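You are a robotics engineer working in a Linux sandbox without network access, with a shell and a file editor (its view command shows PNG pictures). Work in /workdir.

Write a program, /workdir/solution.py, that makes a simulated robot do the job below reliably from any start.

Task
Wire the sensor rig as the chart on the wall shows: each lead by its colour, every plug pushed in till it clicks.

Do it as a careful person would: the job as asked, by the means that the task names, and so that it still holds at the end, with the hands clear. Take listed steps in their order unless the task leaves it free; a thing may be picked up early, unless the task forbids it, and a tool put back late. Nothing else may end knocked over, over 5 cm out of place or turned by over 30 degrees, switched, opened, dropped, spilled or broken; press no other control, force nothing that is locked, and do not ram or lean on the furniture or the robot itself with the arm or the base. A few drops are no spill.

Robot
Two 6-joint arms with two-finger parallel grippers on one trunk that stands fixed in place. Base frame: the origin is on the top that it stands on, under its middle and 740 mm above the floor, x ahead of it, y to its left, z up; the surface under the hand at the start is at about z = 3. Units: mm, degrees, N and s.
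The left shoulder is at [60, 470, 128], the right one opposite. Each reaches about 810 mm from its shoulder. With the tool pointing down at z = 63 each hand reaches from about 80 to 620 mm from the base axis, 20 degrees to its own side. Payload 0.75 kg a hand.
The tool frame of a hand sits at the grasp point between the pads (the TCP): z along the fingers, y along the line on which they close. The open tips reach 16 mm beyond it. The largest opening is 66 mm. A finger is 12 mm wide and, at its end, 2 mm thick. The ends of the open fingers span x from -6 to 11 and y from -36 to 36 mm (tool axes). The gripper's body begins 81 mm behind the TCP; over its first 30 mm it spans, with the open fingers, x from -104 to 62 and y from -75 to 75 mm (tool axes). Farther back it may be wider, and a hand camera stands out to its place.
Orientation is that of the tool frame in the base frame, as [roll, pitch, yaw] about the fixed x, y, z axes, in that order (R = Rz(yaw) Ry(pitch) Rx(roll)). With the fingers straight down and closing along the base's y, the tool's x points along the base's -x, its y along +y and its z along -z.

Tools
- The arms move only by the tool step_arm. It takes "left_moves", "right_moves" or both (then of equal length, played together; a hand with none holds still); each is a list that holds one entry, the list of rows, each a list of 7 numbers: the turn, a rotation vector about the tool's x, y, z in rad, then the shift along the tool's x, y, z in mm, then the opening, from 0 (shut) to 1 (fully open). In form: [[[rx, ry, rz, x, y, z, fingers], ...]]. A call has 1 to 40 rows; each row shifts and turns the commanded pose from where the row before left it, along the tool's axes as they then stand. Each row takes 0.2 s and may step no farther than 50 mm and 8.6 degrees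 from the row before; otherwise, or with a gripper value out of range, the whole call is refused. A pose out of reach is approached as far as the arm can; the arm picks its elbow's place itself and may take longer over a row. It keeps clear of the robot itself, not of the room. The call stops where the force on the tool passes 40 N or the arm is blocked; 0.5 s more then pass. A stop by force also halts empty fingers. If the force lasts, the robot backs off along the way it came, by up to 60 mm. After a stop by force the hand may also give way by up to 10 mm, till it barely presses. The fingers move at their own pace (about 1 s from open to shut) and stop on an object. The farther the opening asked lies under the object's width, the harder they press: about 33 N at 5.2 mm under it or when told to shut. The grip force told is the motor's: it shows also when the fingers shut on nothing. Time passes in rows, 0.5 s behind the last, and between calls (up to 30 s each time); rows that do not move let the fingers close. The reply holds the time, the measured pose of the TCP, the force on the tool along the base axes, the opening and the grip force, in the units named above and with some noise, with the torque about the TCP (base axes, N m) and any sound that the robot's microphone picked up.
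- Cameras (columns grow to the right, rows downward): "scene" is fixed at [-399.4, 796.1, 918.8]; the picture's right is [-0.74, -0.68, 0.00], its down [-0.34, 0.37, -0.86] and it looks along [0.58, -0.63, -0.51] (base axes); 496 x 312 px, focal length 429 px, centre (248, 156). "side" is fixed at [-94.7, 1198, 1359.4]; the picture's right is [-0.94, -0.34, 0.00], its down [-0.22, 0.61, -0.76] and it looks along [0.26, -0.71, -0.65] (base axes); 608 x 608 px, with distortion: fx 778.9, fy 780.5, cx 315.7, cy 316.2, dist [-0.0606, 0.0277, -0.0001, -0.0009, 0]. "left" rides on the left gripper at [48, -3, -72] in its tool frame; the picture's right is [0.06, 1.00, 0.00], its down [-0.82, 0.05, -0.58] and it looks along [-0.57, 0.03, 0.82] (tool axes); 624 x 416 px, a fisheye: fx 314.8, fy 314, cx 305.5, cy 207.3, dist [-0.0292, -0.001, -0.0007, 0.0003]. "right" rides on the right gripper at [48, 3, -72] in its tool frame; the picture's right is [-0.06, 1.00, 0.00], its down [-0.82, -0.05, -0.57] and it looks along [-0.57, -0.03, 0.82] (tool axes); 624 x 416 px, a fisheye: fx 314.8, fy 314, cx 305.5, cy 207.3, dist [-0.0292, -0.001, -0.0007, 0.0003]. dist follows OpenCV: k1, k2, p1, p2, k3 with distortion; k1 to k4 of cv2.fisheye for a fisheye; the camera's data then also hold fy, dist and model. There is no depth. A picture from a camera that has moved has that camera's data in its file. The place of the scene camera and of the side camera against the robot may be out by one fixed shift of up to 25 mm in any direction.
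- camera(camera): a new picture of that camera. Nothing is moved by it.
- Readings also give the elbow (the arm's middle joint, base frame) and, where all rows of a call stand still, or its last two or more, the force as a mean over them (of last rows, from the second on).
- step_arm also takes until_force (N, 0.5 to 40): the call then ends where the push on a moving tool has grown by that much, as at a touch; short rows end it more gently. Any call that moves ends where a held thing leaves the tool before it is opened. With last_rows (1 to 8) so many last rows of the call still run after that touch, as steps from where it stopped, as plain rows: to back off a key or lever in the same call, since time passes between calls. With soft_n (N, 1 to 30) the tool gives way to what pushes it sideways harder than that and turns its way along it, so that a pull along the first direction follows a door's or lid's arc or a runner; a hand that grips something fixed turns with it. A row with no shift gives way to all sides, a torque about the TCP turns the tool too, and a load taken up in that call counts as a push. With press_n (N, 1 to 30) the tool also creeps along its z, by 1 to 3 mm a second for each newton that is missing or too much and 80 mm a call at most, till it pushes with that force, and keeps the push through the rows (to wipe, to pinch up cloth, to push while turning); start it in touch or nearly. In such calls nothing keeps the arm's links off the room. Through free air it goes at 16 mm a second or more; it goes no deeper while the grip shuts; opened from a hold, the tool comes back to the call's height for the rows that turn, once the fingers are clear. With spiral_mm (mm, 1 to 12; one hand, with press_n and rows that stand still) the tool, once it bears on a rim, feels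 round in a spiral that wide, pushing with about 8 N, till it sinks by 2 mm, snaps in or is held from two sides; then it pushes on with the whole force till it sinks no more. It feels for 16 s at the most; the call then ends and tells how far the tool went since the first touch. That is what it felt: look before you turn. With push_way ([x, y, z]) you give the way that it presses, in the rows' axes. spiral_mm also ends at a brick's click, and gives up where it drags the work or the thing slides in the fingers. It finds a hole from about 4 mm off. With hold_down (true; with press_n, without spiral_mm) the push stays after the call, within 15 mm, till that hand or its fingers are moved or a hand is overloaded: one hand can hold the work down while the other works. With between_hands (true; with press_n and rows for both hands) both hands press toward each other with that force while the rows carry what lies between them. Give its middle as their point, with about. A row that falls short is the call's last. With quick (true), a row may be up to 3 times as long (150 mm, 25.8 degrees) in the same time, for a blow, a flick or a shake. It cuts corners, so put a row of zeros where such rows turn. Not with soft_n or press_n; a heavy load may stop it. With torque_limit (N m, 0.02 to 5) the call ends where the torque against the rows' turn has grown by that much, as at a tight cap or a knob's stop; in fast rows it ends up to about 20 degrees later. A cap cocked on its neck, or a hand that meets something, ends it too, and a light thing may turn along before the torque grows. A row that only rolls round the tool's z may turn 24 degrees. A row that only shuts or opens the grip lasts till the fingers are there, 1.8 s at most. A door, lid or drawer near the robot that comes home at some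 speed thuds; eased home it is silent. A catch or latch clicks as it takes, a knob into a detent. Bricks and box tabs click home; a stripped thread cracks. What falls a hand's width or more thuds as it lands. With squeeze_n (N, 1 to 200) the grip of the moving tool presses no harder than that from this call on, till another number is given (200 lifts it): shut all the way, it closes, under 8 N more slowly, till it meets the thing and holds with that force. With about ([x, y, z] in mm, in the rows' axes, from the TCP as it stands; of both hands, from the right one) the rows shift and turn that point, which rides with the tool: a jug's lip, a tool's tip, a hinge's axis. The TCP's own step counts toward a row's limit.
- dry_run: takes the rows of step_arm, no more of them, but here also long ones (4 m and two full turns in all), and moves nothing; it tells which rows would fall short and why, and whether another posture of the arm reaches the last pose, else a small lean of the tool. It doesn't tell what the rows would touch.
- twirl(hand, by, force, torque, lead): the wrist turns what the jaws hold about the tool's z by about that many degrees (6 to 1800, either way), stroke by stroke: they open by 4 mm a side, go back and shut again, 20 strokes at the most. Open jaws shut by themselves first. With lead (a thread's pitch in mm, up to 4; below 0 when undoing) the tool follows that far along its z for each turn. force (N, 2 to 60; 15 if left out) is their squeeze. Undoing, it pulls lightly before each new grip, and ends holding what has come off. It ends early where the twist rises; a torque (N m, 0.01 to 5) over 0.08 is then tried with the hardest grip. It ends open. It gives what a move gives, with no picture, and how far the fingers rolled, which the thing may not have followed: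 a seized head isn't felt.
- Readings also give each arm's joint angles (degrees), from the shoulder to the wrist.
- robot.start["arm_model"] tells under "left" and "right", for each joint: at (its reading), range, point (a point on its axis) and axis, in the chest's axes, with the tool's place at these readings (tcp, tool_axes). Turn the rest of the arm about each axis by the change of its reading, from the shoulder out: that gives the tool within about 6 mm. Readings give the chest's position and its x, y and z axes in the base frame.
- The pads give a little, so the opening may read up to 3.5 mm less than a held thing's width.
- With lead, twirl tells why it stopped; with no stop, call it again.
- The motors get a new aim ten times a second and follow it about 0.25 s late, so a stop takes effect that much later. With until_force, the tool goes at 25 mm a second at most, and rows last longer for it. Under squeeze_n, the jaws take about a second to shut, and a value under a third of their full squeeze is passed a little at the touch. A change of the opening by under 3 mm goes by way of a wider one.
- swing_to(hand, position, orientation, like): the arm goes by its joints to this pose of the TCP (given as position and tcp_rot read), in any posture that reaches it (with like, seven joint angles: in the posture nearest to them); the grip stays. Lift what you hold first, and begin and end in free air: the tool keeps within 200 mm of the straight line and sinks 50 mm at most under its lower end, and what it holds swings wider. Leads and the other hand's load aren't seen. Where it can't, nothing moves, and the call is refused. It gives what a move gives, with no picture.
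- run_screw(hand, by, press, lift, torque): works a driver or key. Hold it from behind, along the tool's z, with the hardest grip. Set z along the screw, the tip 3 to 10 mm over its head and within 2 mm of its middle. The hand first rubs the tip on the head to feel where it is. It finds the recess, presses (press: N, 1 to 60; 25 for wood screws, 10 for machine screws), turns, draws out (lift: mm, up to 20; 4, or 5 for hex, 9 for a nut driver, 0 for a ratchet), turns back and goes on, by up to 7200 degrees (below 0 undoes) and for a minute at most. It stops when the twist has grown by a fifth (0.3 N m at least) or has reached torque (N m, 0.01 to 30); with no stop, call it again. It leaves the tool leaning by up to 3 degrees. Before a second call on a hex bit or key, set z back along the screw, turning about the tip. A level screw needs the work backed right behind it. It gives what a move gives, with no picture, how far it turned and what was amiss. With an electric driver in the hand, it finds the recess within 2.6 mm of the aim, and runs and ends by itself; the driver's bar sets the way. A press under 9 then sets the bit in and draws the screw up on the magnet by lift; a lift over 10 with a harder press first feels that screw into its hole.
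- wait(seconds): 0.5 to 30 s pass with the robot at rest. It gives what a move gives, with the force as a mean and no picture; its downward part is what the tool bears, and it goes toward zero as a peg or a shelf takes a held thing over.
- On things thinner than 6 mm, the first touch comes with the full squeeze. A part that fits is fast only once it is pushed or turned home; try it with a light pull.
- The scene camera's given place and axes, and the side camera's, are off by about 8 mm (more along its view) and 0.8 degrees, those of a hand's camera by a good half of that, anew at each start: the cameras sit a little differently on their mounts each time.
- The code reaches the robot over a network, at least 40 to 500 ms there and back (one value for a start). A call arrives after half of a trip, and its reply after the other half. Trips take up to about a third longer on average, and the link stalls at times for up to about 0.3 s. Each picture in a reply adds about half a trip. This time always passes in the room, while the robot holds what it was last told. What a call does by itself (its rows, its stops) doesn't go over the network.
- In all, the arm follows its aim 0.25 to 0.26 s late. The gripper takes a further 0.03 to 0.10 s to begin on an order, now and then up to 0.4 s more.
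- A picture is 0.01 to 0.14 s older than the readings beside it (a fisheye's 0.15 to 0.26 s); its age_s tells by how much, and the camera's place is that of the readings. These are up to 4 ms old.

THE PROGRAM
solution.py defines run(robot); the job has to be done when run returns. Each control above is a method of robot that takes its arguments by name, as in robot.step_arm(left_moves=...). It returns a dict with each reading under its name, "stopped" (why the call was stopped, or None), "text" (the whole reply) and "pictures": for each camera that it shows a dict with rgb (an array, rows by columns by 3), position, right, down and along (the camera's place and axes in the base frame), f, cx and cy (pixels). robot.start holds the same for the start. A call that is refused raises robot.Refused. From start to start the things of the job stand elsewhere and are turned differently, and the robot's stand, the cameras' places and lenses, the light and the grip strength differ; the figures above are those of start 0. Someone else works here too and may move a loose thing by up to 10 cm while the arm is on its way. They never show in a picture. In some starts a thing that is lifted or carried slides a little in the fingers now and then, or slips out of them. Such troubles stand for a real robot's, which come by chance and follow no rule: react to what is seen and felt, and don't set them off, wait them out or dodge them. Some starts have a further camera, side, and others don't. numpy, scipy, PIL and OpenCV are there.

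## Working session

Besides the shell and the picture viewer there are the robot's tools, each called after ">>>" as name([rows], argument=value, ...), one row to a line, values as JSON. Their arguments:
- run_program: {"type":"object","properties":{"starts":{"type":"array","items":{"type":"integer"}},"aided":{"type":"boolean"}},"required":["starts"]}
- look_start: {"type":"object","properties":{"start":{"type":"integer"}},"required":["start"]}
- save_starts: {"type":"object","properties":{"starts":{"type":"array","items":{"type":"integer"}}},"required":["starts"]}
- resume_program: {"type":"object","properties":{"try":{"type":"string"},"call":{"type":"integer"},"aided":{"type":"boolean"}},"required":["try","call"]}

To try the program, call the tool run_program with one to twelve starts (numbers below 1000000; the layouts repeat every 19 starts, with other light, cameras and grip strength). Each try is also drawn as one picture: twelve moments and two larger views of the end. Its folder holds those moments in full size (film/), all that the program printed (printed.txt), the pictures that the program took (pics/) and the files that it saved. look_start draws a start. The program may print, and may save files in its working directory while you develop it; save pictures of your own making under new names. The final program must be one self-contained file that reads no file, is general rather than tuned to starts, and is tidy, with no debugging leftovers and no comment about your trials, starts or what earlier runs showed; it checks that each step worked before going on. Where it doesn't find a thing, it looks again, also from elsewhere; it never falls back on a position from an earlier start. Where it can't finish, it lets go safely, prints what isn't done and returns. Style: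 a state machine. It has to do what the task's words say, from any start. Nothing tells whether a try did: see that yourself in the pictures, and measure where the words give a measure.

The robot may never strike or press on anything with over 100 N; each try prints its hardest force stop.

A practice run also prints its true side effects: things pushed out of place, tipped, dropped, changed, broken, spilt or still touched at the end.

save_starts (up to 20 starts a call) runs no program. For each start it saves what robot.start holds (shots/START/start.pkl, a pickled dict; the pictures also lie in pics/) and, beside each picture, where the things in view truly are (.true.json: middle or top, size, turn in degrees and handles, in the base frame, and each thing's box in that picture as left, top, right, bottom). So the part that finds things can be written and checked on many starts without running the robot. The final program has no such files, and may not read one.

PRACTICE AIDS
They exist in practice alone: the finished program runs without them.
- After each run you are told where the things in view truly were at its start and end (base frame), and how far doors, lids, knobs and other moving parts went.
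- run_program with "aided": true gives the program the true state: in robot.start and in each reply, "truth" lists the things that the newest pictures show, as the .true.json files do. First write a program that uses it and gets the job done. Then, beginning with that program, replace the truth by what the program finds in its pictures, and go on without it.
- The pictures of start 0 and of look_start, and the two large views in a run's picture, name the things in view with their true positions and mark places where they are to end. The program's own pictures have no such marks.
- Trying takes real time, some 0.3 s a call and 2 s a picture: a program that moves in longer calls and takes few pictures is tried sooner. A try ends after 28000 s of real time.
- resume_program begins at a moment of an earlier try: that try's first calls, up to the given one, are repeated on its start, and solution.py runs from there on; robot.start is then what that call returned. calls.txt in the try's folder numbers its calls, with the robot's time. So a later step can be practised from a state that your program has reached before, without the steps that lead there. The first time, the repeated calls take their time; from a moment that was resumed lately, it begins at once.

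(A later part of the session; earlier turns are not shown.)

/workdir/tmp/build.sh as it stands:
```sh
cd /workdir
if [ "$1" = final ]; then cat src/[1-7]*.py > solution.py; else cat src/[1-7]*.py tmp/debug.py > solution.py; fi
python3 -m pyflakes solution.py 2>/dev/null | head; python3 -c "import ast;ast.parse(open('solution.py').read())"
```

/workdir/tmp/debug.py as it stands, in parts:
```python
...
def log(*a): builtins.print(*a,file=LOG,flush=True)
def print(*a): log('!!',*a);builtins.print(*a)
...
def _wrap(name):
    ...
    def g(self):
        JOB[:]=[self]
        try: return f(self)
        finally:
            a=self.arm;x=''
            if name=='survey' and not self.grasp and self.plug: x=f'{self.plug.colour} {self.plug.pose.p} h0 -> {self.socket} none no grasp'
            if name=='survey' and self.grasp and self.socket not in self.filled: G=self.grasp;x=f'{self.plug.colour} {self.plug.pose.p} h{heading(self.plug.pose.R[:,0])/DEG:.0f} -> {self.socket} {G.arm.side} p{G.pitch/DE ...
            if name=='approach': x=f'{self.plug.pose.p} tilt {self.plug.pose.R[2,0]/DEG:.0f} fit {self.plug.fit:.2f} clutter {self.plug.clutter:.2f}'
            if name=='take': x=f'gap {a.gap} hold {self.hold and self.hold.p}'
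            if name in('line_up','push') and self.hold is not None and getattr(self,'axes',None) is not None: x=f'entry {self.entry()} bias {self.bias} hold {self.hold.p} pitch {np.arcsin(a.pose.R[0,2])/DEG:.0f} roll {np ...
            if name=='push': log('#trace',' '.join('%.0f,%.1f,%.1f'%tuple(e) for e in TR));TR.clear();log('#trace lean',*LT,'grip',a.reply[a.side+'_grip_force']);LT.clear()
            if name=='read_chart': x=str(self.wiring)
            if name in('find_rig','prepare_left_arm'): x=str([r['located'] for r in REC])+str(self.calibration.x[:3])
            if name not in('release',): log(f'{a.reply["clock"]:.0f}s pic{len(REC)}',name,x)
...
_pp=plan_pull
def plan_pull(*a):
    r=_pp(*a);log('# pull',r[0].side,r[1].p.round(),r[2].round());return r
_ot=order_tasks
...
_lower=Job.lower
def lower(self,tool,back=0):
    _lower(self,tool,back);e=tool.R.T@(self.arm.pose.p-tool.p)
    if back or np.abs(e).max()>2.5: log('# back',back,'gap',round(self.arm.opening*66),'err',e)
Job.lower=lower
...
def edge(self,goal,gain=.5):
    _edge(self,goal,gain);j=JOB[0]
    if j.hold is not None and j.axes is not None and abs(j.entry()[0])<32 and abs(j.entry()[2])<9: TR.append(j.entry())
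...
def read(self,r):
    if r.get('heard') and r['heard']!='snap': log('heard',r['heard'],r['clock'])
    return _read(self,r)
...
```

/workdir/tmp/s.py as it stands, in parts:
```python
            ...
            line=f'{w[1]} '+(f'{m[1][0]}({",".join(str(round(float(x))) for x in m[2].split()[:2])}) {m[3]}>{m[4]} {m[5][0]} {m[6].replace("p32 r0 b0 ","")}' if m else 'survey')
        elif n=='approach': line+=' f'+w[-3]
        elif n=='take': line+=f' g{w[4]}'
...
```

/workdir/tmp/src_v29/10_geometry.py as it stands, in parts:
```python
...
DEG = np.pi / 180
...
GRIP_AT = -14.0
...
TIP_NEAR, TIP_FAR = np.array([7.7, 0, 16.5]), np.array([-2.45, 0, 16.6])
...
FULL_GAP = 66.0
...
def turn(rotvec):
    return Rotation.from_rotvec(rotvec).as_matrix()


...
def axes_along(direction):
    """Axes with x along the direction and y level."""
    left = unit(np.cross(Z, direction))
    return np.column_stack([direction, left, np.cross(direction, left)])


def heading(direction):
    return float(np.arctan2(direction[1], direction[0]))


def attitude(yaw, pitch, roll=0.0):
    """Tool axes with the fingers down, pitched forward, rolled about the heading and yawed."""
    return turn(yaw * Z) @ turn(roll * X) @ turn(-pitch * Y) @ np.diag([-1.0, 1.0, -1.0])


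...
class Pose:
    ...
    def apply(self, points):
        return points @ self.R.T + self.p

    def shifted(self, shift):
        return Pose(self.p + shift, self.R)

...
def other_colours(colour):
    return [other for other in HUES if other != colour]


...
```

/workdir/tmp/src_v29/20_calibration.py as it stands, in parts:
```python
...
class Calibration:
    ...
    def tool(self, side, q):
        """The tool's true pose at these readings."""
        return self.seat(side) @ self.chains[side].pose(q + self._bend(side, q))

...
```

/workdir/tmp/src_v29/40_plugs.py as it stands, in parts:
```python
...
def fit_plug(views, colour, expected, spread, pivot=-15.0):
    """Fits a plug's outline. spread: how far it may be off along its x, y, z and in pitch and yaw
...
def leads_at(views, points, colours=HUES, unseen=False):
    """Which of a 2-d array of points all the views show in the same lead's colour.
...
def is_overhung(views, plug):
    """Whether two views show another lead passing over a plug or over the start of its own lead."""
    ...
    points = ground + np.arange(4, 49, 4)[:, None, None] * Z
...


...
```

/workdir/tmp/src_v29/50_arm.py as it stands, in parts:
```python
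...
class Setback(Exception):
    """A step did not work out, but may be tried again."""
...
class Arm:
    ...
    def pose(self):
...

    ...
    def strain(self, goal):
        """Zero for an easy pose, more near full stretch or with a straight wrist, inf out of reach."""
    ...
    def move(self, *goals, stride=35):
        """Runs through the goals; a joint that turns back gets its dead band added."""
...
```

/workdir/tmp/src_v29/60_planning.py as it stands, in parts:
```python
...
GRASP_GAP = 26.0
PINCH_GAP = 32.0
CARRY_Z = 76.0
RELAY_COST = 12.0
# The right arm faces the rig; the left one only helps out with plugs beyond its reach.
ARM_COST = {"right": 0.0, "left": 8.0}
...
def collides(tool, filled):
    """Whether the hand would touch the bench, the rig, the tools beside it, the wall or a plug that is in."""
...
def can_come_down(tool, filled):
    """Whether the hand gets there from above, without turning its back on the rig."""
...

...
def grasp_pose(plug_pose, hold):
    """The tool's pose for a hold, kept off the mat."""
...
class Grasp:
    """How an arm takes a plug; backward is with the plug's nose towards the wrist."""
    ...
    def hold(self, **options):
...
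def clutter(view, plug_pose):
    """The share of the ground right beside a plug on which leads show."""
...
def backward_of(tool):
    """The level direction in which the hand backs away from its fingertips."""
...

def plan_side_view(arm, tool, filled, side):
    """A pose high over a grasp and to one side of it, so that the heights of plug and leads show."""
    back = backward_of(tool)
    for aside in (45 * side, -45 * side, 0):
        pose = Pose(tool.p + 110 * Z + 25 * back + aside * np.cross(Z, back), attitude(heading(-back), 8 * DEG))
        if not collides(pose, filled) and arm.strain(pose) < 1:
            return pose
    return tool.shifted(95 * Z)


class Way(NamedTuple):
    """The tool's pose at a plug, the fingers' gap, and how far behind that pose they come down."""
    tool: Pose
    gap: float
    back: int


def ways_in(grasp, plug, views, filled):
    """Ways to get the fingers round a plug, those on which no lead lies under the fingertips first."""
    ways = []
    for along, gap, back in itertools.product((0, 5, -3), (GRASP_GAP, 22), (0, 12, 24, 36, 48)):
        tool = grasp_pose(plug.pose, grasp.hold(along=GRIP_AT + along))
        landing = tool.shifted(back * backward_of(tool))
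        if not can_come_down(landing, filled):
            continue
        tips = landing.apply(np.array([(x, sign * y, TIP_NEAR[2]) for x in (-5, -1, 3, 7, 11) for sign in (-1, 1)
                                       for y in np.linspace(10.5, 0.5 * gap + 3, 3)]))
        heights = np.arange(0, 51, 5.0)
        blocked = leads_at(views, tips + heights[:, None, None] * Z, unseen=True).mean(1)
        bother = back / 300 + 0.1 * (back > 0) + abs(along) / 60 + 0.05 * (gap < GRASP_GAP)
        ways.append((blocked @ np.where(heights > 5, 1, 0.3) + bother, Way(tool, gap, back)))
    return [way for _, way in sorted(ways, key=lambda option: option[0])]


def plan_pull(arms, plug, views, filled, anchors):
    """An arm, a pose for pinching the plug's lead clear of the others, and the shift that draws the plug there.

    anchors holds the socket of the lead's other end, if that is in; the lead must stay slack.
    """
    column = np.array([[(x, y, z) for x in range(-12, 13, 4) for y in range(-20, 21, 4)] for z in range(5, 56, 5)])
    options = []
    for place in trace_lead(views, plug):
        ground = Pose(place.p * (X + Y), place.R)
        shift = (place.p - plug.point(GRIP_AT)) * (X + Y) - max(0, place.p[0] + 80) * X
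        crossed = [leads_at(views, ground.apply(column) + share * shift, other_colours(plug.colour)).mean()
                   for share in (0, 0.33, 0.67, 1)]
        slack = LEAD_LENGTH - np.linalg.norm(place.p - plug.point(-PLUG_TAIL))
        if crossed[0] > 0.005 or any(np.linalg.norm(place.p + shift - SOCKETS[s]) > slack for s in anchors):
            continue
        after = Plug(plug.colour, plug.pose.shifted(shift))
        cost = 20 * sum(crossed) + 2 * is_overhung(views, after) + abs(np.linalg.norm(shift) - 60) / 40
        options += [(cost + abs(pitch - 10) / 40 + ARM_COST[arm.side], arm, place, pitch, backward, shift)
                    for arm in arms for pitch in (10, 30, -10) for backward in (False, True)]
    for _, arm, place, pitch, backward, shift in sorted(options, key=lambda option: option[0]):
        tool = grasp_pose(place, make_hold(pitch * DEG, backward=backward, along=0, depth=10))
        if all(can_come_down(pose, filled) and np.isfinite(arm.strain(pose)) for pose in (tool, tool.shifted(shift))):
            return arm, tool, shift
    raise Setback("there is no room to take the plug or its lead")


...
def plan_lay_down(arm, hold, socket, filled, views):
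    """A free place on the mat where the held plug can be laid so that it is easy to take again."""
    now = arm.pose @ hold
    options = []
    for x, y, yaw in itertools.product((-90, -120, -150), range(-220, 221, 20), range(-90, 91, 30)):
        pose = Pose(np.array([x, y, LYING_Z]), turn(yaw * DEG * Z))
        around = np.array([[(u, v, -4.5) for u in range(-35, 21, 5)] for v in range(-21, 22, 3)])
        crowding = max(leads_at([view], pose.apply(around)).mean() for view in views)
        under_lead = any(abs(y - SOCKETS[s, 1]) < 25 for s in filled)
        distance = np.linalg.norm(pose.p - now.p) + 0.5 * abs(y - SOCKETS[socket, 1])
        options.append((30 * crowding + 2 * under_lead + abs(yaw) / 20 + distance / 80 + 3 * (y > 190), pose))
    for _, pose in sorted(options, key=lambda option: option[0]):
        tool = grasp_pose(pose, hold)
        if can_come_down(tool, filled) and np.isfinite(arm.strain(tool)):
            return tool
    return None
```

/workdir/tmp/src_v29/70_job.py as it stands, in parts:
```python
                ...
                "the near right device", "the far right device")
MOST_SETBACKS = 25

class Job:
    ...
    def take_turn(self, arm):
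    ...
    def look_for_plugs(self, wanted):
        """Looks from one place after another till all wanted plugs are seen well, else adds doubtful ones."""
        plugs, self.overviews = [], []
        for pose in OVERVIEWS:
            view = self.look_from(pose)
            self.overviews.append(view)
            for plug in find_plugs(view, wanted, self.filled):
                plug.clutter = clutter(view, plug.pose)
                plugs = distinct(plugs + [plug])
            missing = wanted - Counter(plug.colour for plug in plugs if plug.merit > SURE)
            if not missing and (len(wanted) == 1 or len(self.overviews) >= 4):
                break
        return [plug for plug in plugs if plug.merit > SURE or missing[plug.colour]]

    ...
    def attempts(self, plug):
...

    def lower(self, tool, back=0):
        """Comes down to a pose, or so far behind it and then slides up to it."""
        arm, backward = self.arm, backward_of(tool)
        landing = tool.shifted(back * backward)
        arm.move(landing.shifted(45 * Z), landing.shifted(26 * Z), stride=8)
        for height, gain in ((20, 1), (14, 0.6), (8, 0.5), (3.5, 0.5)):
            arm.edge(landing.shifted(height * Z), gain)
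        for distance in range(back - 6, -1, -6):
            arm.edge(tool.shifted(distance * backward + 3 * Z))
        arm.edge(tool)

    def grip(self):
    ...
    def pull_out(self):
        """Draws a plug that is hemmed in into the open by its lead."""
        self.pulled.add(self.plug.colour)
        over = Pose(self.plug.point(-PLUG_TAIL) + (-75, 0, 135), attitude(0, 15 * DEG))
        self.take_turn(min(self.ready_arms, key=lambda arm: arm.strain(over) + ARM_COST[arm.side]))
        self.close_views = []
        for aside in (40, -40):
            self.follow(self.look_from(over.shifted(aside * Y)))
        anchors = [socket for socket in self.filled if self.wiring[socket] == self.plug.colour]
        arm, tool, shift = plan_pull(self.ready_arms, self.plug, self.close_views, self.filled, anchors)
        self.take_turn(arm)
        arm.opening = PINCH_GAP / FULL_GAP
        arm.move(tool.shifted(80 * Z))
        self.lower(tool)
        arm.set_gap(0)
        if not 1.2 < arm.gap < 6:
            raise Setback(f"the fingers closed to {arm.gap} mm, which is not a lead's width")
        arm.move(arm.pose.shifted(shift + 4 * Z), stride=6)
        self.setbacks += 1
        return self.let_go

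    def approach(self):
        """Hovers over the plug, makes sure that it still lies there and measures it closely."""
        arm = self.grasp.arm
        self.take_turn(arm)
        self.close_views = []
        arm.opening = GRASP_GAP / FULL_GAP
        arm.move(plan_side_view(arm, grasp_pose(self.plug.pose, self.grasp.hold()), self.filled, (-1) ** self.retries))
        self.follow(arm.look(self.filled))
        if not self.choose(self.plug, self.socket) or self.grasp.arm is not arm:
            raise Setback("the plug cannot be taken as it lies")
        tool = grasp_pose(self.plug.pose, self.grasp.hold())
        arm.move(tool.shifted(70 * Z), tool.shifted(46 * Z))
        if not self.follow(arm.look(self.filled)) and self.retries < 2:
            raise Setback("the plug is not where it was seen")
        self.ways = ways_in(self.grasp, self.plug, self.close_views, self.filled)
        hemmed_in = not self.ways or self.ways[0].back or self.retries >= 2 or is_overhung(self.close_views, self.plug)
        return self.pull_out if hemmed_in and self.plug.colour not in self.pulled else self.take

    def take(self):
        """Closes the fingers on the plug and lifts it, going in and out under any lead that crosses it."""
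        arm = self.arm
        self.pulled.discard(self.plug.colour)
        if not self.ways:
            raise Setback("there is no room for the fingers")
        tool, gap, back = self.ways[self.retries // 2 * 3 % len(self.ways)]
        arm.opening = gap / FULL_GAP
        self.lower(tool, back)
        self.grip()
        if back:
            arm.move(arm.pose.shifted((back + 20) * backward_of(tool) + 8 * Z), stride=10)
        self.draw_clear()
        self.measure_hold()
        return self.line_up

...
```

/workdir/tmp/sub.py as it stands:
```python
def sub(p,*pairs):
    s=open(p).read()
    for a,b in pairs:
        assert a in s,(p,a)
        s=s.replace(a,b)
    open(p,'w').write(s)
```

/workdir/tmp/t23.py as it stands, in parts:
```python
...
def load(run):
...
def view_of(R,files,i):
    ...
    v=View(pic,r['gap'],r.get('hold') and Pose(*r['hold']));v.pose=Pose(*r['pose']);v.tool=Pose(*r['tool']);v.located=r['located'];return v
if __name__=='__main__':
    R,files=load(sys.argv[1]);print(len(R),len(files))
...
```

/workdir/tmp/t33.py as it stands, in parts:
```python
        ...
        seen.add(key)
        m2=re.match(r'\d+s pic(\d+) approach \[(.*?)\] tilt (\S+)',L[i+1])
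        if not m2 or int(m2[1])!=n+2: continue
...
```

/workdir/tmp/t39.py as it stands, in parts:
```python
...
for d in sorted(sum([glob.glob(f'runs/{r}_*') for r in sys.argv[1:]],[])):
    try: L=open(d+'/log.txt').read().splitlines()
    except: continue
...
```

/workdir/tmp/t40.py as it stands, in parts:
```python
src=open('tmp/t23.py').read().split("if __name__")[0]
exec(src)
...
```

```bash
cd /workdir && python3 - <<'E'
exec(open('tmp/sub.py').read())
s=open('src/60_planning.py').read()
a=s.index('class Way(NamedTuple)');b=s.index('def plan_pull')
new='''class Way(NamedTuple):
    """The tool's pose at a plug and the fingers' gap.

    They come down so far behind that pose to get under a lead, or so far to its left to shoulder one away.
    """
    tool: Pose
    gap: float
    back: int = 0
    aside: int = 0

    def offset(self, back, aside):
        backward = backward_of(self.tool)
        return back * backward + aside * np.cross(backward, Z)


def ways_in(grasp, plug, views, filled):
    """Ways to get the fingers round a plug, those on which no lead comes under or between them first."""
    landings = [(back, 0) for back in range(0, 49, 12)] + [(0, aside) for aside in (-36, -27, -18, 18, 27, 36)]
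    heights = np.arange(0, 51, 5.0)
    ways = []
    for along, gap, (back, aside) in itertools.product((0, 5, -3), (GRASP_GAP, 22), landings):
        way = Way(grasp_pose(plug.pose, grasp.hold(along=GRIP_AT + along)), gap, back, aside)
        landing = way.tool.shifted(way.offset(back, aside))
        if not can_come_down(landing, filled):
            continue
        course = np.array([way.offset(back, aside * (height >= OVER_PLUG - 2)) + height * Z for height in heights])
        tips, between = [
            way.tool.apply(np.array([(x, sign * y, TIP_NEAR[2]) for x in range(-5, 12, 4) for sign in (-1, 1)
                                     for y in across])) + course[:, None]
            for across in (np.linspace(10.5, 0.5 * gap + 3, 3), (1.5, 4.5, 7.5))]
        blocked = leads_at(views, tips, unseen=True) | leads_at(views, between, other_colours(plug.colour))
        bother = (back + abs(aside)) / 300 + 0.1 * bool(back or aside) + abs(along) / 60 + 0.05 * (gap < GRASP_GAP)
        ways.append((blocked.mean(1) @ np.where(heights > 5, 1, 0.3) + bother, way))
    return [way for _, way in sorted(ways, key=lambda option: option[0])]


'''
open('src/60_planning.py','w').write(s[:a]+new+s[b:])
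sub('src/60_planning.py',("CARRY_Z = 76.0\n","CARRY_Z = 76.0\nOVER_PLUG = 17\n"))
E
cat tmp/t23.py | head -30
cat > tmp/t41.py <<'E'
exec(open('tmp/t23.py').read().split("if __name__")[0])
import re,inspect
src=open('src/60_planning.py').read()
a=src.index('def ways_in');b=src.index('def plan_pull')
exec(src[a:b].replace("return [way for _, way in sorted(ways, key=lambda option: option[0])]","return sorted(ways, key=lambda option: option[0])"))
for run in sorted(sum((glob.glob('runs/'+a+'*') for a in sys.argv[1:]),[])):
    R,files=load(run);L=open(run+'/log.txt').read().split('\n');col=None
    for i,l in enumerate(L):
        m=re.match(r'\d+s pic(\d+) survey (\w+) \[(.*?)\] h(\S+) -> \d \w+ p(\S+) r(\S+) b(\d)',l)
        if m: col=m[2];h=float(m[4]);G=Grasp(None,float(m[5])*DEG,float(m[6])*DEG,m[7]=='1',0)
        m=re.match(r'\d+s pic(\d+) approach \[(.*?)\] tilt (\S+)',l)
        if m and not G.backward:
            n=int(m[1]);vs=[view_of(R,files,n-2),view_of(R,files,n-1)]
            p=fit_plug(vs[::-1],col,Pose(np.array(m[2].split(),float),turn(h*DEG*Z)@turn(-float(m[3])*DEG*Y)),(3,3,3,.3,.3))
            p.pose=Pose(p.pose.p,axes_along(p.pose.R[:,0]))
            W=ways_in(G,p,vs,R[n-1]['filled'])
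            if not W: print(run[5:],n,'none');continue
            plain=min([c for c,w in W if not w.back and not w.aside],default=9)
            if plain>0.05:
                print(run[5:],n,col,f'plain {plain:.2f}',' '.join(f'{c:.2f}:g{w.gap:.0f}b{w.back}a{w.aside}' for c,w in W[:4]),'over',is_overhung(vs,p),'|',' / '.join(x.split(' ',2)[-1][:38] for x in L[i+1:i+3]))
E
bash tmp/build.sh final; python3 tmp/t41.py 029 028 027
```

```text
import glob,pickle,time,sys,json
for f in sorted(glob.glob('src/[1-7]*.py')): exec(open(f).read())
from PIL import Image
np.set_printoptions(precision=2,suppress=True,linewidth=170)
def load(run):
    R=pickle.load(open(f'{run}/rec.pkl','rb'))
    files=sorted(f for f in glob.glob(f'{run}/pics/*.png') if not f.split('/')[-1].startswith('000_'))
    return R,files
def view_of(R,files,i):
    r=R[i];pic=dict(r['pic']);pic['rgb']=np.array(Image.open(files[i]).convert('RGB'))
    v=View(pic,r['gap'],r.get('hold') and Pose(*r['hold']));v.pose=Pose(*r['pose']);v.tool=Pose(*r['tool']);v.located=r['located'];return v
if __name__=='__main__':
    R,files=load(sys.argv[1]);print(len(R),len(files))
    c=Chart()
    for i in range(5,10):
        v=view_of(R,files,i);c.add(v,66);print(i,len(read_words(v)),list(read_labels(v,66)),c.wiring())
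    for sockets in (HUB_PORTS, DEVICES): print(np.array([[c.likeness((colour, sockets), socket) for socket in sockets] for colour in HUES]))
027_start190007 49 yellow plain 0.12 0.12:g26b0a0 0.16:g22b0a0 0.17:g22b0a0 0.20:g26b0a0 over False | take gap 13.1 hold [-7.4 -0.2 21. ] / line_up entry [-1.2  1.4  0.1] bias [ 
027_start190007 57 green plain 2.46 0.61:g26b0a-36 0.61:g26b0a36 0.61:g26b0a27 0.71:g26b0a27 over True | right [-125.  -88.   22.] [-67. -31.   / pull_out Traceback (most recent call last):
  File "/workdir/tmp/t41.py", line 7, in <module>
    R,files=load(run);L=open(run+'/log.txt').read().split('\n');col=None
            ~~~~^^^^^
  File "<string>", line 6, in load
FileNotFoundError: [Errno 2] No such file or directory: 'runs/027_start19002/rec.pkl'
```

```bash
cd /workdir && sed -i "s|    R,files=load(run);L=open|    if not glob.glob(run+'/rec.pkl'): continue\n    R,files=load(run);L=open|" tmp/t41.py && python3 tmp/t41.py 029 028 027 | cut -c1-190
```

```text
027_start190007 49 yellow plain 0.12 0.12:g26b0a0 0.16:g22b0a0 0.17:g22b0a0 0.20:g26b0a0 over False | take gap 13.1 hold [-7.4 -0.2 21. ] / line_up entry [-1.2  1.4  0.1] bias [ 
027_start190007 57 green plain 2.46 0.61:g26b0a-36 0.61:g26b0a36 0.61:g26b0a27 0.71:g26b0a27 over True | right [-125.  -88.   22.] [-67. -31.   / pull_out 
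027_start285009 48 yellow plain 0.27 0.19:g26b0a27 0.22:g26b0a36 0.24:g22b0a27 0.24:g26b0a27 over False | take gap 13.8 hold [-11.7  -0.2  21.6] / line_up entry [-3.   0.6 -0.2] bias [ 
027_start38003 61 orange plain 0.25 0.14:g26b12a0 0.18:g26b24a0 0.19:g22b12a0 0.19:g26b12a0 over False | 12 gap 26 err [ 1.8 -2.5 -0.4] / take gap 13.6 hold [-9.6 -0.1 20.3]
027_start5701 66 green plain 0.24 0.24:g22b0a0 0.26:g26b36a0 0.33:g22b36a0 0.37:g22b0a-27 over False | 0 gap 22 err [-6.4  3.2 -2.1] / take gap 0.0 hold None
027_start5701 69 green plain 0.70 0.56:g26b0a27 0.59:g26b0a-36 0.59:g26b0a36 0.61:g26b0a27 over False | take gap 12.8 hold [-7.2 -0.2 17.3] / line_up entry [-175.7   73.1   25.4] b
027_start760014 61 yellow plain 0.79 0.48:g26b48a0 0.50:g26b36a0 0.52:g26b36a0 0.56:g22b48a0 over True | right [-245.   82.   22.] [-58.   8.   / pull_out 
027_start95005 56 yellow plain 0.07 0.07:g26b0a0 0.11:g26b0a0 0.12:g22b0a0 0.16:g22b0a0 over False | take gap 13.0 hold [-17.   -0.6  28.2] / line_up entry [-3.4  0.1 -0. ] bias [ 
028_start19002 25 yellow plain 0.29 0.29:g22b0a0 0.36:g26b0a0 0.41:g26b0a0 0.45:g22b0a0 over False | 0 gap 22 err [-3.  -0.2 -1.3] / take gap 13.7 hold [-3.9 -0.3 19.7]
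028_start380011 64 orange plain 0.27 0.22:g26b0a-36 0.27:g22b0a0 0.27:g22b0a-36 0.27:g26b0a-36 over False | 0 gap 22 err [-2.5 -0.1 -0.4] / take gap 13.3 hold [-11.7   0.1  20.3]
028_start380011 69 yellow plain 1.09 0.51:g26b0a27 0.52:g26b0a27 0.52:g26b0a27 0.54:g26b0a-36 over False | 12 gap 26 err [ 3.  -0.7  1.5] / take gap 13.4 hold [-16.4  -0.3  22.3]
028_start380011 97 green plain 0.06 0.06:g26b0a0 0.08:g26b0a0 0.11:g22b0a0 0.13:g22b0a0 over False | take gap 13.4 hold [-12.5  -0.2  21.8] / line_up entry [-1.7  0.3 -0.5] bias [ 
028_start950 48 orange plain 0.70 0.31:g26b0a-27 0.31:g26b0a27 0.34:g26b0a-36 0.34:g26b0a36 over False | take gap 13.1 hold [-10.5  -0.2  17.9] / line_up entry [-98.7   2.2  24.9] bias
028_start950 75 blue plain 0.13 0.13:g22b0a0 0.16:g26b0a0 0.22:g22b0a0 0.26:g22b0a0 over False | 0 gap 22 err [-2.7  1.4 -1.7] / take gap 13.0 hold [-5.9 -0.2 17.8]
029_start106 65 orange plain 0.51 0.51:g22b0a0 0.52:g26b48a0 0.56:g22b0a-36 0.57:g22b48a0 over False | pull_out  / there is no room to take the plug or i
029_start106 79 yellow plain 0.72 0.29:g26b0a27 0.29:g26b36a0 0.32:g26b36a0 0.32:g26b0a-36 over False | pull_out  / there is no room to take the plug or i
029_start106 87 orange plain 0.13 0.13:g22b0a0 0.15:g26b0a0 0.15:g22b0a0 0.23:g26b0a0 over False | take gap 0.1 hold [-5.8 -0.  19. ] / stopped in row 4 (right hand): the hel
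029_start106 106 yellow plain 1.27 0.28:g26b36a0 0.29:g26b36a0 0.33:g26b48a0 0.33:g22b36a0 over False | 12 gap 26 err [2.7 0.2 0.6] / take gap 13.1 hold [-12.2  -0.3  20.2]
029_start106 119 green plain 0.07 0.07:g26b0a0 0.12:g22b0a0 0.12:g26b0a0 0.14:g26b12a0 over False | 0 gap 26 err [-4.1  0.5 -2.1] / take gap 13.0 hold [-11.   -0.   19.4]
029_start106 139 orange plain 1.01 0.66:g22b0a-18 0.73:g26b0a-18 0.81:g22b0a-18 0.90:g26b0a-18 over False | 36 gap 22 err [ 2.9  2.3 -1.8] / take gap 2.5 hold None
029_start106 156 orange plain 0.08 0.08:g22b0a0 0.08:g26b0a0 0.24:g22b0a18 0.24:g26b0a18 over False | the plug is not where it was seen / recover 
029_start106 170 orange plain 0.73 0.52:g26b0a27 0.55:g26b0a-36 0.55:g26b0a36 0.61:g26b0a27 over False | 24 gap 26 err [-0.2  0.1 -1. ] / take gap 15.2 hold [-7.9  1.6 23.5]
029_start108 79 green plain 0.28 0.22:g26b36a0 0.27:g22b36a0 0.28:g26b0a0 0.28:g26b36a0 over False | right [-237.  -56.   22.] [-51.  35.   / pull_out 
029_start380011 76 yellow plain 0.90 0.26:g26b36a0 0.31:g22b36a0 0.32:g26b36a0 0.35:g26b0a27 over False | pull_out  / there is no room to take the plug or i
029_start380011 84 yellow plain 1.37 0.32:g26b36a0 0.34:g26b48a0 0.35:g26b36a0 0.36:g26b48a0 over False | 12 gap 26 err [2.6 0.5 0.1] / take gap 13.6 hold [-12.4  -0.5  20.9]
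029_start380011 158 yellow plain 1.10 0.86:g26b0a-27 0.89:g26b0a-36 0.89:g26b0a-18 0.91:g26b0a-27 over False | the plug is not where it was seen / recover 
```

```bash
cd /workdir && python3 - <<'E'
exec(open('tmp/sub.py').read())
s=open('src/60_planning.py').read()
a=s.index('def plan_side_view');b=s.index('def plan_pull')
new='''def offset(tool, back=0, aside=0, up=0):
    """A pose so far behind the tool's, to its left and above it."""
    backward = backward_of(tool)
    return tool.shifted(back * backward + aside * np.cross(backward, Z) + up * Z)


def plan_side_view(arm, tool, filled, side):
    """A pose high over a grasp and to one side of it, so that the heights of plug and leads show."""
    for aside in (-45 * side, 45 * side, 0):
        pose = Pose(offset(tool, 25, aside, 110).p, attitude(heading(-backward_of(tool)), 8 * DEG))
        if not collides(pose, filled) and arm.strain(pose) < 1:
            return pose
    return tool.shifted(95 * Z)


class Way(NamedTuple):
    """A way to get the fingers round a plug, and how likely a lead is to come under or between them.

    They land so far back from the tool's last pose to get under a lead, or so far aside to shoulder one away.
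    """
    risk: float
    tool: Pose
    gap: float
    back: int
    aside: int


def ways_in(grasp, plug, views, filled):
    """The ways to a plug, least risky first."""
    landings = [(back, 0) for back in range(0, 49, 12)] + [(0, aside) for aside in (-36, -27, -18, 18, 27, 36)]
    heights = np.arange(0, 51, 5)
    ways = []
    for along, gap, (back, aside) in itertools.product((0, 5, -3), (GRASP_GAP, 22), landings):
        tool = grasp_pose(plug.pose, grasp.hold(along=GRIP_AT + along))
        if not all(can_come_down(offset(tool, share * back, share * aside), filled) for share in (0.5, 1)):
            continue
        descent = [offset(tool, back, aside * (height >= 15), height) for height in heights]
        tips, between = [np.array([(x, sign * y, TIP_NEAR[2]) for x in range(-5, 12, 4) for sign in (-1, 1) for y in ys])
                         for ys in (np.linspace(10.5, 0.5 * gap + 3, 3), (1.5, 4.5, 7.5))]
        blocked = leads_at(views, np.array([pose.apply(tips) for pose in descent]), unseen=True)
        blocked |= leads_at(views, np.array([pose.apply(between) for pose in descent]), other_colours(plug.colour))
        bother = (back + abs(aside)) / 300 + 0.1 * bool(back or aside) + abs(along) / 60 + 0.05 * (gap < GRASP_GAP)
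        ways.append(Way(blocked.mean(1) @ np.where(heights > 5, 1, 0.3) + bother, tool, gap, back, aside))
    return sorted(ways, key=lambda way: way.risk)


'''
open('src/60_planning.py','w').write(s[:a]+new+s[b:])
sub('src/60_planning.py',("OVER_PLUG = 17\n",""),
('''    """An arm, a pose for pinching the plug's lead clear of the others, and the shift that draws the plug there.

    anchors holds the socket of the lead's other end, if that is in; the lead must stay slack.
''','''    """An arm, a pose for pinching the plug's lead clear of the others, and the shift that draws the plug there.

    anchors holds the socket of the lead's other end, if that is in; the lead must stay slack. None if there is no room.
'''),
('''    raise Setback("there is no room to take the plug or its lead")
''','''    return None
'''))
sub('src/70_job.py',
('MOST_SETBACKS = 25','MOST_SETBACKS = 40'),
('''                plug.clutter = clutter(view, plug.pose)
''','''                plug.clutter = clutter(view, plug.pose)
                plug.merit -= 0.2 * self.attempts(plug)
'''),
('''    def lower(self, tool, back=0):
        """Comes down to a pose, or so far behind it and then slides up to it."""
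        arm, backward = self.arm, backward_of(tool)
        landing = tool.shifted(back * backward)
        arm.move(landing.shifted(45 * Z), landing.shifted(26 * Z), stride=8)
        for height, gain in ((20, 1), (14, 0.6), (8, 0.5), (3.5, 0.5)):
            arm.edge(landing.shifted(height * Z), gain)
        for distance in range(back - 6, -1, -6):
            arm.edge(tool.shifted(distance * backward + 3 * Z))
        arm.edge(tool)
''','''    def lower(self, tool, back=0, aside=0):
        """Comes down to a pose. From aside it moves across just over the plug, from the back along the mat."""
        arm = self.arm
        arm.move(offset(tool, back, aside, 45), offset(tool, back, aside, 26), stride=8)
        arm.edge(offset(tool, back, aside, 20), 1)
        for share in (1, 0.75, 0.5, 0.25, 0, 0) if aside else ():
            arm.edge(offset(tool, back, share * aside, 17))
        for height, gain in ((14, 0.6), (8, 0.5), (3.5, 0.5)):
            arm.edge(offset(tool, back, up=height), gain)
        for distance in range(back - 6, -1, -6):
            arm.edge(offset(tool, distance, up=3))
        arm.edge(tool)
'''),
('''        arm, tool, shift = plan_pull(self.ready_arms, self.plug, self.close_views, self.filled, anchors)
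        self.take_turn(arm)
''','''        pull = plan_pull(self.ready_arms, self.plug, self.close_views, self.filled, anchors)
        if not pull and self.grasp:
            return self.approach
        if not pull:
            raise Setback("there is no room to take the plug or its lead")
        arm, tool, shift = pull
        self.take_turn(arm)
'''),
('''        hemmed_in = not self.ways or self.ways[0].back or self.retries >= 2 or is_overhung(self.close_views, self.plug)
''','''        risky = not self.ways or self.ways[0].risk > 0.45 or self.retries >= 2
        hemmed_in = risky or is_overhung(self.close_views, self.plug)
'''),
('going in and out under any lead that crosses it.','going in and out under any lead that passes over it.'),
('''        tool, gap, back = self.ways[self.retries // 2 * 3 % len(self.ways)]
        arm.opening = gap / FULL_GAP
        self.lower(tool, back)
        self.grip()
        if back:
            arm.move(arm.pose.shifted((back + 20) * backward_of(tool) + 8 * Z), stride=10)
''','''        way = self.ways[self.retries // 2 * 3 % len(self.ways)]
        arm.opening = way.gap / FULL_GAP
        self.lower(way.tool, way.back, way.aside)
        self.grip()
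        if way.back or way.aside:
            arm.move(offset(arm.pose, way.back + 20 * bool(way.back), way.aside, 8), stride=10)
'''))
sub('tmp/debug.py',
("r=_pp(*a);log('# pull',r[0].side,r[1].p.round(),r[2].round());return r","r=_pp(*a);log('# pull',*((r[0].side,r[1].p.round(),r[2].round()) if r else ('none',)));return r"),
('''def lower(self,tool,back=0):
    _lower(self,tool,back);e=tool.R.T@(self.arm.pose.p-tool.p)
    if back or np.abs(e).max()>2.5: log('# back',back,''','''def lower(self,tool,back=0,aside=0):
    _lower(self,tool,back,aside);e=tool.R.T@(self.arm.pose.p-tool.p)
    if back or aside or np.abs(e).max()>2.5: log('# back',back,'aside',aside,'''),
("clutter {self.plug.clutter:.2f}'","risk {self.ways[0].risk if self.ways else 9:.2f}'"))
sub('tmp/s.py',("line+=' f'+w[-3]","line+=' f'+w[-3]+(' risk'+w[-1] if float(w[-1])>0.1 else '')"))
sub('tmp/t41.py',('exec(src[a:b].replace("return [way for _, way in sorted(ways, key=lambda option: option[0])]","return sorted(ways, key=lambda option: option[0])"))',''),("W=ways_in(G,p,vs,R[n-1]['filled'])","t0=time.time();W=[(w.risk,w) for w in ways_in(G,p,vs,R[n-1]['filled'])];t0=time.time()-t0"),("'over',","f'{t0:.1f}s over',"))
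E
bash tmp/build.sh; awk 'length>120' src/*.py; python3 tmp/t41.py 029_start106 | cut -c1-150
```

```text
        tips, between = [np.array([(x, sign * y, TIP_NEAR[2]) for x in range(-5, 12, 4) for sign in (-1, 1) for y in ys])
029_start106 65 orange plain 0.51 0.51:g22b0a0 0.52:g26b48a0 0.56:g22b0a-36 0.57:g22b48a0 0.1s over False | pull_out  / there is no room to take the p
029_start106 79 yellow plain 0.72 0.29:g26b0a27 0.29:g26b36a0 0.32:g26b36a0 0.32:g26b0a-36 0.2s over False | pull_out  / there is no room to take the 
029_start106 87 orange plain 0.13 0.13:g22b0a0 0.15:g26b0a0 0.15:g22b0a0 0.23:g26b0a0 0.1s over False | take gap 0.1 hold [-5.8 -0.  19. ] / stopped i
029_start106 106 yellow plain 1.27 0.28:g26b36a0 0.29:g26b36a0 0.33:g26b48a0 0.33:g22b36a0 0.2s over False | 12 gap 26 err [2.7 0.2 0.6] / take gap 13
029_start106 119 green plain 0.07 0.07:g26b0a0 0.12:g22b0a0 0.12:g26b0a0 0.14:g26b12a0 0.1s over False | 0 gap 26 err [-4.1  0.5 -2.1] / take gap 13.0
029_start106 139 orange plain 1.01 0.66:g22b0a-18 0.73:g26b0a-18 0.81:g22b0a-18 0.90:g26b0a-18 0.1s over False | 36 gap 22 err [ 2.9  2.3 -1.8] / take
029_start106 156 orange plain 0.08 0.08:g22b0a0 0.08:g26b0a0 0.24:g22b0a18 0.24:g26b0a18 0.1s over False | the plug is not where it was seen / recover
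029_start106 170 orange plain 0.73 0.52:g26b0a27 0.55:g26b0a-36 0.55:g26b0a36 0.61:g26b0a27 0.2s over False | 24 gap 26 err [-0.2  0.1 -1. ] / take ga
```

```bash
cd /workdir && python3 - <<'E'
exec(open('tmp/sub.py').read())
sub('src/60_planning.py',('''        tips, between = [np.array([(x, sign * y, TIP_NEAR[2]) for x in range(-5, 12, 4) for sign in (-1, 1) for y in ys])
                         for ys in (np.linspace(10.5, 0.5 * gap + 3, 3), (1.5, 4.5, 7.5))]
        blocked = leads_at(views, np.array([pose.apply(tips) for pose in descent]), unseen=True)
        blocked |= leads_at(views, np.array([pose.apply(between) for pose in descent]), other_colours(plug.colour))
''','''        blocked = leads_at(views, swept(descent, 10.5, 0.5 * gap + 3), unseen=True)
        blocked |= leads_at(views, swept(descent, 1.5, 7.5), other_colours(plug.colour))
'''),
('''def ways_in(grasp''','''def swept(tools, inner, outer):
    """For each of the tool's poses, points level with the fingertips on a strip to either side of its middle."""
    strips = np.array([(x, sign * y, TIP_NEAR[2])
                       for x in range(-5, 12, 4) for sign in (-1, 1) for y in np.linspace(inner, outer, 3)])
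    return np.array([tool.apply(strips) for tool in tools])


def ways_in(grasp'''))
E
bash tmp/build.sh; awk 'length>120' src/*.py; python3 tmp/t41.py 029_start106 | cut -c1-150 | head -3
```

```text
029_start106 65 orange plain 0.51 0.51:g22b0a0 0.52:g26b48a0 0.56:g22b0a-36 0.57:g22b48a0 0.1s over False | pull_out  / there is no room to take the p
029_start106 79 yellow plain 0.72 0.29:g26b0a27 0.29:g26b36a0 0.32:g26b36a0 0.32:g26b0a-36 0.2s over False | pull_out  / there is no room to take the 
029_start106 87 orange plain 0.13 0.13:g22b0a0 0.15:g26b0a0 0.15:g22b0a0 0.23:g26b0a0 0.1s over False | take gap 0.1 hold [-5.8 -0.  19. ] / stopped i
```

>>> run_program(starts=[106,380011,49,950,5701])

```text
start 106: the program ran to its end; ended at 1396 s after 993 calls; force stops 0; side effects: none; picture: runs/030_start106/film.png
truly, at the start (base frame, mm): yellow lead middle [171.0, -213.0, 6.0]; yellow plug middle [260.0, -116.0, 11.0], turned -63.0 degrees; yellow plug middle [281.0, -184.0, 11.0], turned -45.0 degrees; blue lead middle [275.0, -62.0, 6.0]; blue plug middle [382.0, -1.0, 11.0], turned -75.0 degrees; blue plug middle [404.0, -82.0, 11.0], turned -75.0 degrees; orange lead middle [285.0, -364.0, 8.0]; orange plug middle [409.0, -368.0, 11.0], turned -108.0 degrees; orange plug middle [383.0, -448.0, 11.0], turned -112.0 degrees; green lead middle [257.0, -280.0, 9.0]; green plug middle [378.0, -225.0, 11.0], turned -83.0 degrees; green plug middle [374.0, -307.0, 11.0], turned -81.0 degrees; small oiler middle [210.0, 180.0, 59.0], turned -90.0 degrees; marking blue tin middle [210.0, 255.0, 16.0], turned -90.0 degrees; red caddy middle [400.0, 290.0, 15.0], turned -90.0 degrees; orange oilstone middle [200.0, 338.0, 13.0],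 turned 0.0 degrees
truly, at the end (base frame, mm): yellow lead middle [369.0, -100.0, 39.0]; yellow plug middle [461.0, 40.0, 54.0], turned -89.0 degrees; yellow plug middle [461.0, -178.0, 54.0], turned -89.0 degrees; blue lead middle [346.0, -82.0, 28.0]; blue plug middle [461.0, -50.0, 53.0], turned -90.0 degrees; blue plug middle [461.0, -133.0, 53.0], turned -90.0 degrees; orange lead middle [361.0, -294.0, 43.0]; orange plug middle [460.0, -268.0, 54.0], turned 92.0 degrees; orange plug middle [461.0, -350.0, 53.0], turned 91.0 degrees; green lead middle [368.0, -298.0, 42.0]; green plug middle [460.0, -222.0, 53.0], turned -91.0 degrees; green plug middle [461.0, -439.0, 52.0], turned -93.0 degrees; black loupe middle [210.0, 410.0, 20.0], turned -90.0 degrees; orange oilstone middle [200.0, 338.0, 13.0], turned 0.0 degrees; red caddy middle [400.0, 290.0, 15.0], turned -90.0 degrees; marking blue tin middle [210.0, 255.0, 16.0], turned -90.0 degrees
approach: the plug is not where it was seen
approach: the plug is not where it was seen
approach: the plug is not where it was seen
approach: the plug is not where it was seen
approach: the plug is not where it was seen
take: the fingers closed to 0.2 mm, which is not a plug's width
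approach: the plug cannot be taken as it lies
approach: the plug cannot be taken as it lies
approach: the plug is not where it was seen
approach: the plug is not where it was seen
take: the fingers closed to 0.0 mm, which is not a plug's width
pull_out: there is no room to take the plug or its lead
pull_out: there is no room to take the plug or its lead
pull_out: there is no room to take the plug or its lead
pull_out: there is no room to take the plug or its lead
The rig is wired as the chart shows.

start 380011: the program ran to its end; ended at 976 s after 615 calls; force stops 0; side effects: none; picture: runs/030_start380011/film.png
truly, at the start (base frame, mm): yellow lead middle [171.0, -214.0, 6.0]; yellow plug middle [260.0, -116.0, 11.0], turned -63.0 degrees; yellow plug middle [281.0, -184.0, 11.0], turned -45.0 degrees; blue lead middle [275.0, -62.0, 6.0]; blue plug middle [382.0, -1.0, 11.0], turned -75.0 degrees; blue plug middle [404.0, -82.0, 11.0], turned -75.0 degrees; orange lead middle [284.0, -365.0, 8.0]; orange plug middle [409.0, -368.0, 11.0], turned -108.0 degrees; orange plug middle [383.0, -448.0, 11.0], turned -112.0 degrees; green lead middle [257.0, -280.0, 9.0]; green plug middle [377.0, -225.0, 11.0], turned -83.0 degrees; green plug middle [374.0, -307.0, 11.0], turned -81.0 degrees; black loupe middle [210.0, 410.0, 20.0], turned -90.0 degrees; red caddy middle [400.0, 290.0, 15.0], turned -90.0 degrees; orange oilstone middle [200.0, 338.0, 13.0], turned 0.0 degrees; marking blue tin middle [210.0, 255.0, 16.0], turned -90.0 degrees
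truly, at the end (base frame, mm): yellow lead middle [364.0, -78.0, 26.0]; yellow plug middle [461.0, 39.0, 53.0], turned -88.0 degrees; yellow plug middle [461.0, -178.0, 54.0], turned -96.0 degrees; blue lead middle [357.0, -53.0, 33.0]; blue plug middle [461.0, -50.0, 53.0], turned -89.0 degrees; blue plug middle [460.0, -131.0, 53.0], turned -93.0 degrees; orange lead middle [408.0, -268.0, 46.0]; orange plug middle [461.0, -267.0, 52.0], turned 89.0 degrees; orange plug middle [461.0, -350.0, 53.0], turned 90.0 degrees; green lead middle [400.0, -284.0, 45.0]; green plug middle [461.0, -222.0, 54.0], turned -90.0 degrees; green plug middle [461.0, -439.0, 53.0], turned -93.0 degrees; black loupe middle [210.0, 410.0, 20.0], turned -90.0 degrees; orange oilstone middle [200.0, 338.0, 13.0], turned 0.0 degrees; red caddy middle [400.0, 290.0, 15.0], turned -90.0 degrees; marking blue tin middle [210.0, 255.0, 16.0], turned -90.0 degrees
take: the fingers closed to 0.0 mm, which is not a plug's width
approach: the plug is not where it was seen
The rig is wired as the chart shows.

start 49: the program ran to its end; ended at 1591 s after 1096 calls; force stops 0; side effects: none; picture: runs/030_start49/film.png
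truly, at the start (base frame, mm): yellow lead middle [171.0, -213.0, 6.0]; yellow plug middle [260.0, -116.0, 11.0], turned -63.0 degrees; yellow plug middle [281.0, -184.0, 11.0], turned -45.0 degrees; blue lead middle [275.0, -62.0, 6.0]; blue plug middle [382.0, -1.0, 11.0], turned -75.0 degrees; blue plug middle [404.0, -82.0, 11.0], turned -75.0 degrees; orange lead middle [285.0, -364.0, 8.0]; orange plug middle [409.0, -368.0, 11.0], turned -108.0 degrees; orange plug middle [383.0, -448.0, 11.0], turned -112.0 degrees; green lead middle [257.0, -280.0, 9.0]; green plug middle [378.0, -225.0, 11.0], turned -83.0 degrees; green plug middle [374.0, -307.0, 11.0], turned -81.0 degrees; black loupe middle [210.0, 410.0, 20.0], turned -90.0 degrees; red caddy middle [400.0, 290.0, 15.0], turned -90.0 degrees; orange oilstone middle [200.0, 338.0, 13.0], turned 0.0 degrees; marking blue tin middle [210.0, 255.0, 16.0], turned -90.0 degrees
truly, at the end (base frame, mm): yellow lead middle [366.0, -97.0, 37.0]; yellow plug middle [461.0, 40.0, 53.0], turned -89.0 degrees; yellow plug middle [461.0, -178.0, 53.0], turned -88.0 degrees; blue lead middle [346.0, -82.0, 28.0]; blue plug middle [461.0, -50.0, 53.0], turned -90.0 degrees; blue plug middle [462.0, -132.0, 53.0], turned -90.0 degrees; orange lead middle [373.0, -288.0, 42.0]; orange plug middle [460.0, -267.0, 54.0], turned 90.0 degrees; orange plug middle [461.0, -350.0, 53.0], turned 89.0 degrees; green lead middle [372.0, -303.0, 41.0]; green plug middle [461.0, -222.0, 52.0], turned -92.0 degrees; green plug middle [461.0, -439.0, 53.0], turned -93.0 degrees; black loupe middle [210.0, 410.0, 20.0], turned -90.0 degrees; orange oilstone middle [200.0, 338.0, 13.0], turned 0.0 degrees; red caddy middle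 [400.0, 290.0, 15.0], turned -90.0 degrees; marking blue tin middle [210.0, 255.0, 16.0], turned -90.0 degrees
pull_out: the fingers closed to 7.3 mm, which is not a lead's width
approach: the plug is not where it was seen
take: the fingers closed to 0.0 mm, which is not a plug's width
pull_out: there is no room to take the plug or its lead
approach: the plug is not where it was seen
approach: the plug is not where it was seen
approach: the plug is not where it was seen
take: the fingers closed to 0.0 mm, which is not a plug's width
approach: the plug is not where it was seen
approach: the plug is not where it was seen
pull_out: there is no room to take the plug or its lead
take: the fingers closed to 0.0 mm, which is not a plug's width
approach: the plug is not where it was seen
approach: the plug is not where it was seen
approach: the plug is not where it was seen
pull_out: there is no room to take the plug or its lead
approach: the plug is not where it was seen
approach: the plug is not where it was seen
take: the fingers closed to 3.2 mm, which is not a plug's width
approach: the plug is not where it was seen
The rig is wired as the chart shows.

start 950: the program ran to its end; ended at 667 s after 420 calls; force stops 0; side effects: none; picture: runs/030_start950/film.png
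truly, at the start (base frame, mm): yellow lead middle [345.0, -96.0, 6.0]; yellow plug middle [470.0, -75.0, 11.0], turned -100.0 degrees; yellow plug middle [456.0, -158.0, 11.0], turned -100.0 degrees; blue lead middle [354.0, 9.0, 6.0]; blue plug middle [474.0, 51.0, 11.0], turned -90.0 degrees; blue plug middle [474.0, -33.0, 11.0], turned -90.0 degrees; orange lead middle [227.0, -284.0, 6.0]; orange plug middle [353.0, -292.0, 11.0], turned -113.0 degrees; orange plug middle [320.0, -369.0, 11.0], turned -113.0 degrees; green lead middle [349.0, -261.0, 7.0]; green plug middle [473.0, -221.0, 11.0], turned -98.0 degrees; green plug middle [461.0, -304.0, 11.0], turned -98.0 degrees; black loupe middle [260.0, 410.0, 20.0], turned -90.0 degrees; orange oilstone middle [250.0, 338.0, 13.0], turned 0.0 degrees; red caddy middle [450.0, 290.0, 15.0], turned -90.0 degrees; marking blue tin middle [260.0, 255.0, 16.0], turned -90.0 degrees
truly, at the end (base frame, mm): yellow lead middle [405.0, -69.0, 28.0]; yellow plug middle [511.0, 40.0, 52.0], turned -91.0 degrees; yellow plug middle [511.0, -177.0, 52.0], turned -90.0 degrees; blue lead middle [396.0, -84.0, 25.0]; blue plug middle [511.0, -50.0, 52.0], turned -92.0 degrees; blue plug middle [511.0, -132.0, 52.0], turned -90.0 degrees; orange lead middle [393.0, -315.0, 37.0]; orange plug middle [511.0, -268.0, 53.0], turned -89.0 degrees; orange plug middle [510.0, -350.0, 54.0], turned -90.0 degrees; green lead middle [419.0, -327.0, 50.0]; green plug middle [511.0, -222.0, 53.0], turned -91.0 degrees; green plug middle [511.0, -440.0, 53.0], turned -90.0 degrees; black loupe middle [260.0, 410.0, 20.0], turned -90.0 degrees; orange oilstone middle [250.0, 338.0, 13.0], turned 0.0 degrees; small oiler middle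 [260.0, 180.0, 59.0], turned -90.0 degrees; red caddy middle [450.0, 290.0, 15.0], turned -90.0 degrees
The rig is wired as the chart shows.

start 5701: the program ran to its end; ended at 644 s after 409 calls; force stops 0; side effects: none; picture: runs/030_start5701/film.png
truly, at the start (base frame, mm): yellow lead middle [214.0, -182.0, 6.0]; yellow plug middle [303.0, -99.0, 11.0], turned -62.0 degrees; yellow plug middle [343.0, -172.0, 11.0], turned -62.0 degrees; blue lead middle [221.0, -10.0, 6.0]; blue plug middle [340.0, 33.0, 11.0], turned -89.0 degrees; blue plug middle [341.0, -50.0, 11.0], turned -89.0 degrees; orange lead middle [291.0, -385.0, 6.0]; orange plug middle [415.0, -358.0, 11.0], turned -97.0 degrees; orange plug middle [404.0, -441.0, 11.0], turned -97.0 degrees; green lead middle [167.0, -285.0, 6.0]; green plug middle [272.0, -213.0, 11.0], turned -75.0 degrees; green plug middle [293.0, -294.0, 11.0], turned -75.0 degrees; black loupe middle [210.0, 410.0, 20.0], turned -90.0 degrees; red caddy middle [400.0, 290.0, 15.0], turned -90.0 degrees; orange oilstone middle [200.0, 338.0, 13.0], turned 0.0 degrees; marking blue tin middle [210.0, 255.0, 16.0], turned -90.0 degrees
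truly, at the end (base frame, mm): yellow lead middle [355.0, -64.0, 32.0]; yellow plug middle [461.0, 40.0, 53.0], turned -89.0 degrees; yellow plug middle [461.0, -178.0, 53.0], turned -89.0 degrees; blue lead middle [345.0, -84.0, 28.0]; blue plug middle [461.0, -50.0, 53.0], turned -90.0 degrees; blue plug middle [461.0, -132.0, 52.0], turned -90.0 degrees; orange lead middle [345.0, -310.0, 30.0]; orange plug middle [461.0, -267.0, 53.0], turned -90.0 degrees; orange plug middle [461.0, -349.0, 54.0], turned -92.0 degrees; green lead middle [354.0, -330.0, 34.0]; green plug middle [461.0, -222.0, 53.0], turned -89.0 degrees; green plug middle [461.0, -440.0, 54.0], turned -91.0 degrees; black loupe middle [210.0, 410.0, 20.0], turned -90.0 degrees; orange oilstone middle [200.0, 338.0, 13.0], turned 0.0 degrees; red caddy middle [400.0, 290.0, 15.0], turned -90.0 degrees; marking blue tin middle [210.0, 255.0, 16.0], turned -90.0 degrees
take: the fingers closed to 0.0 mm, which is not a plug's width
The rig is wired as the chart shows.
```

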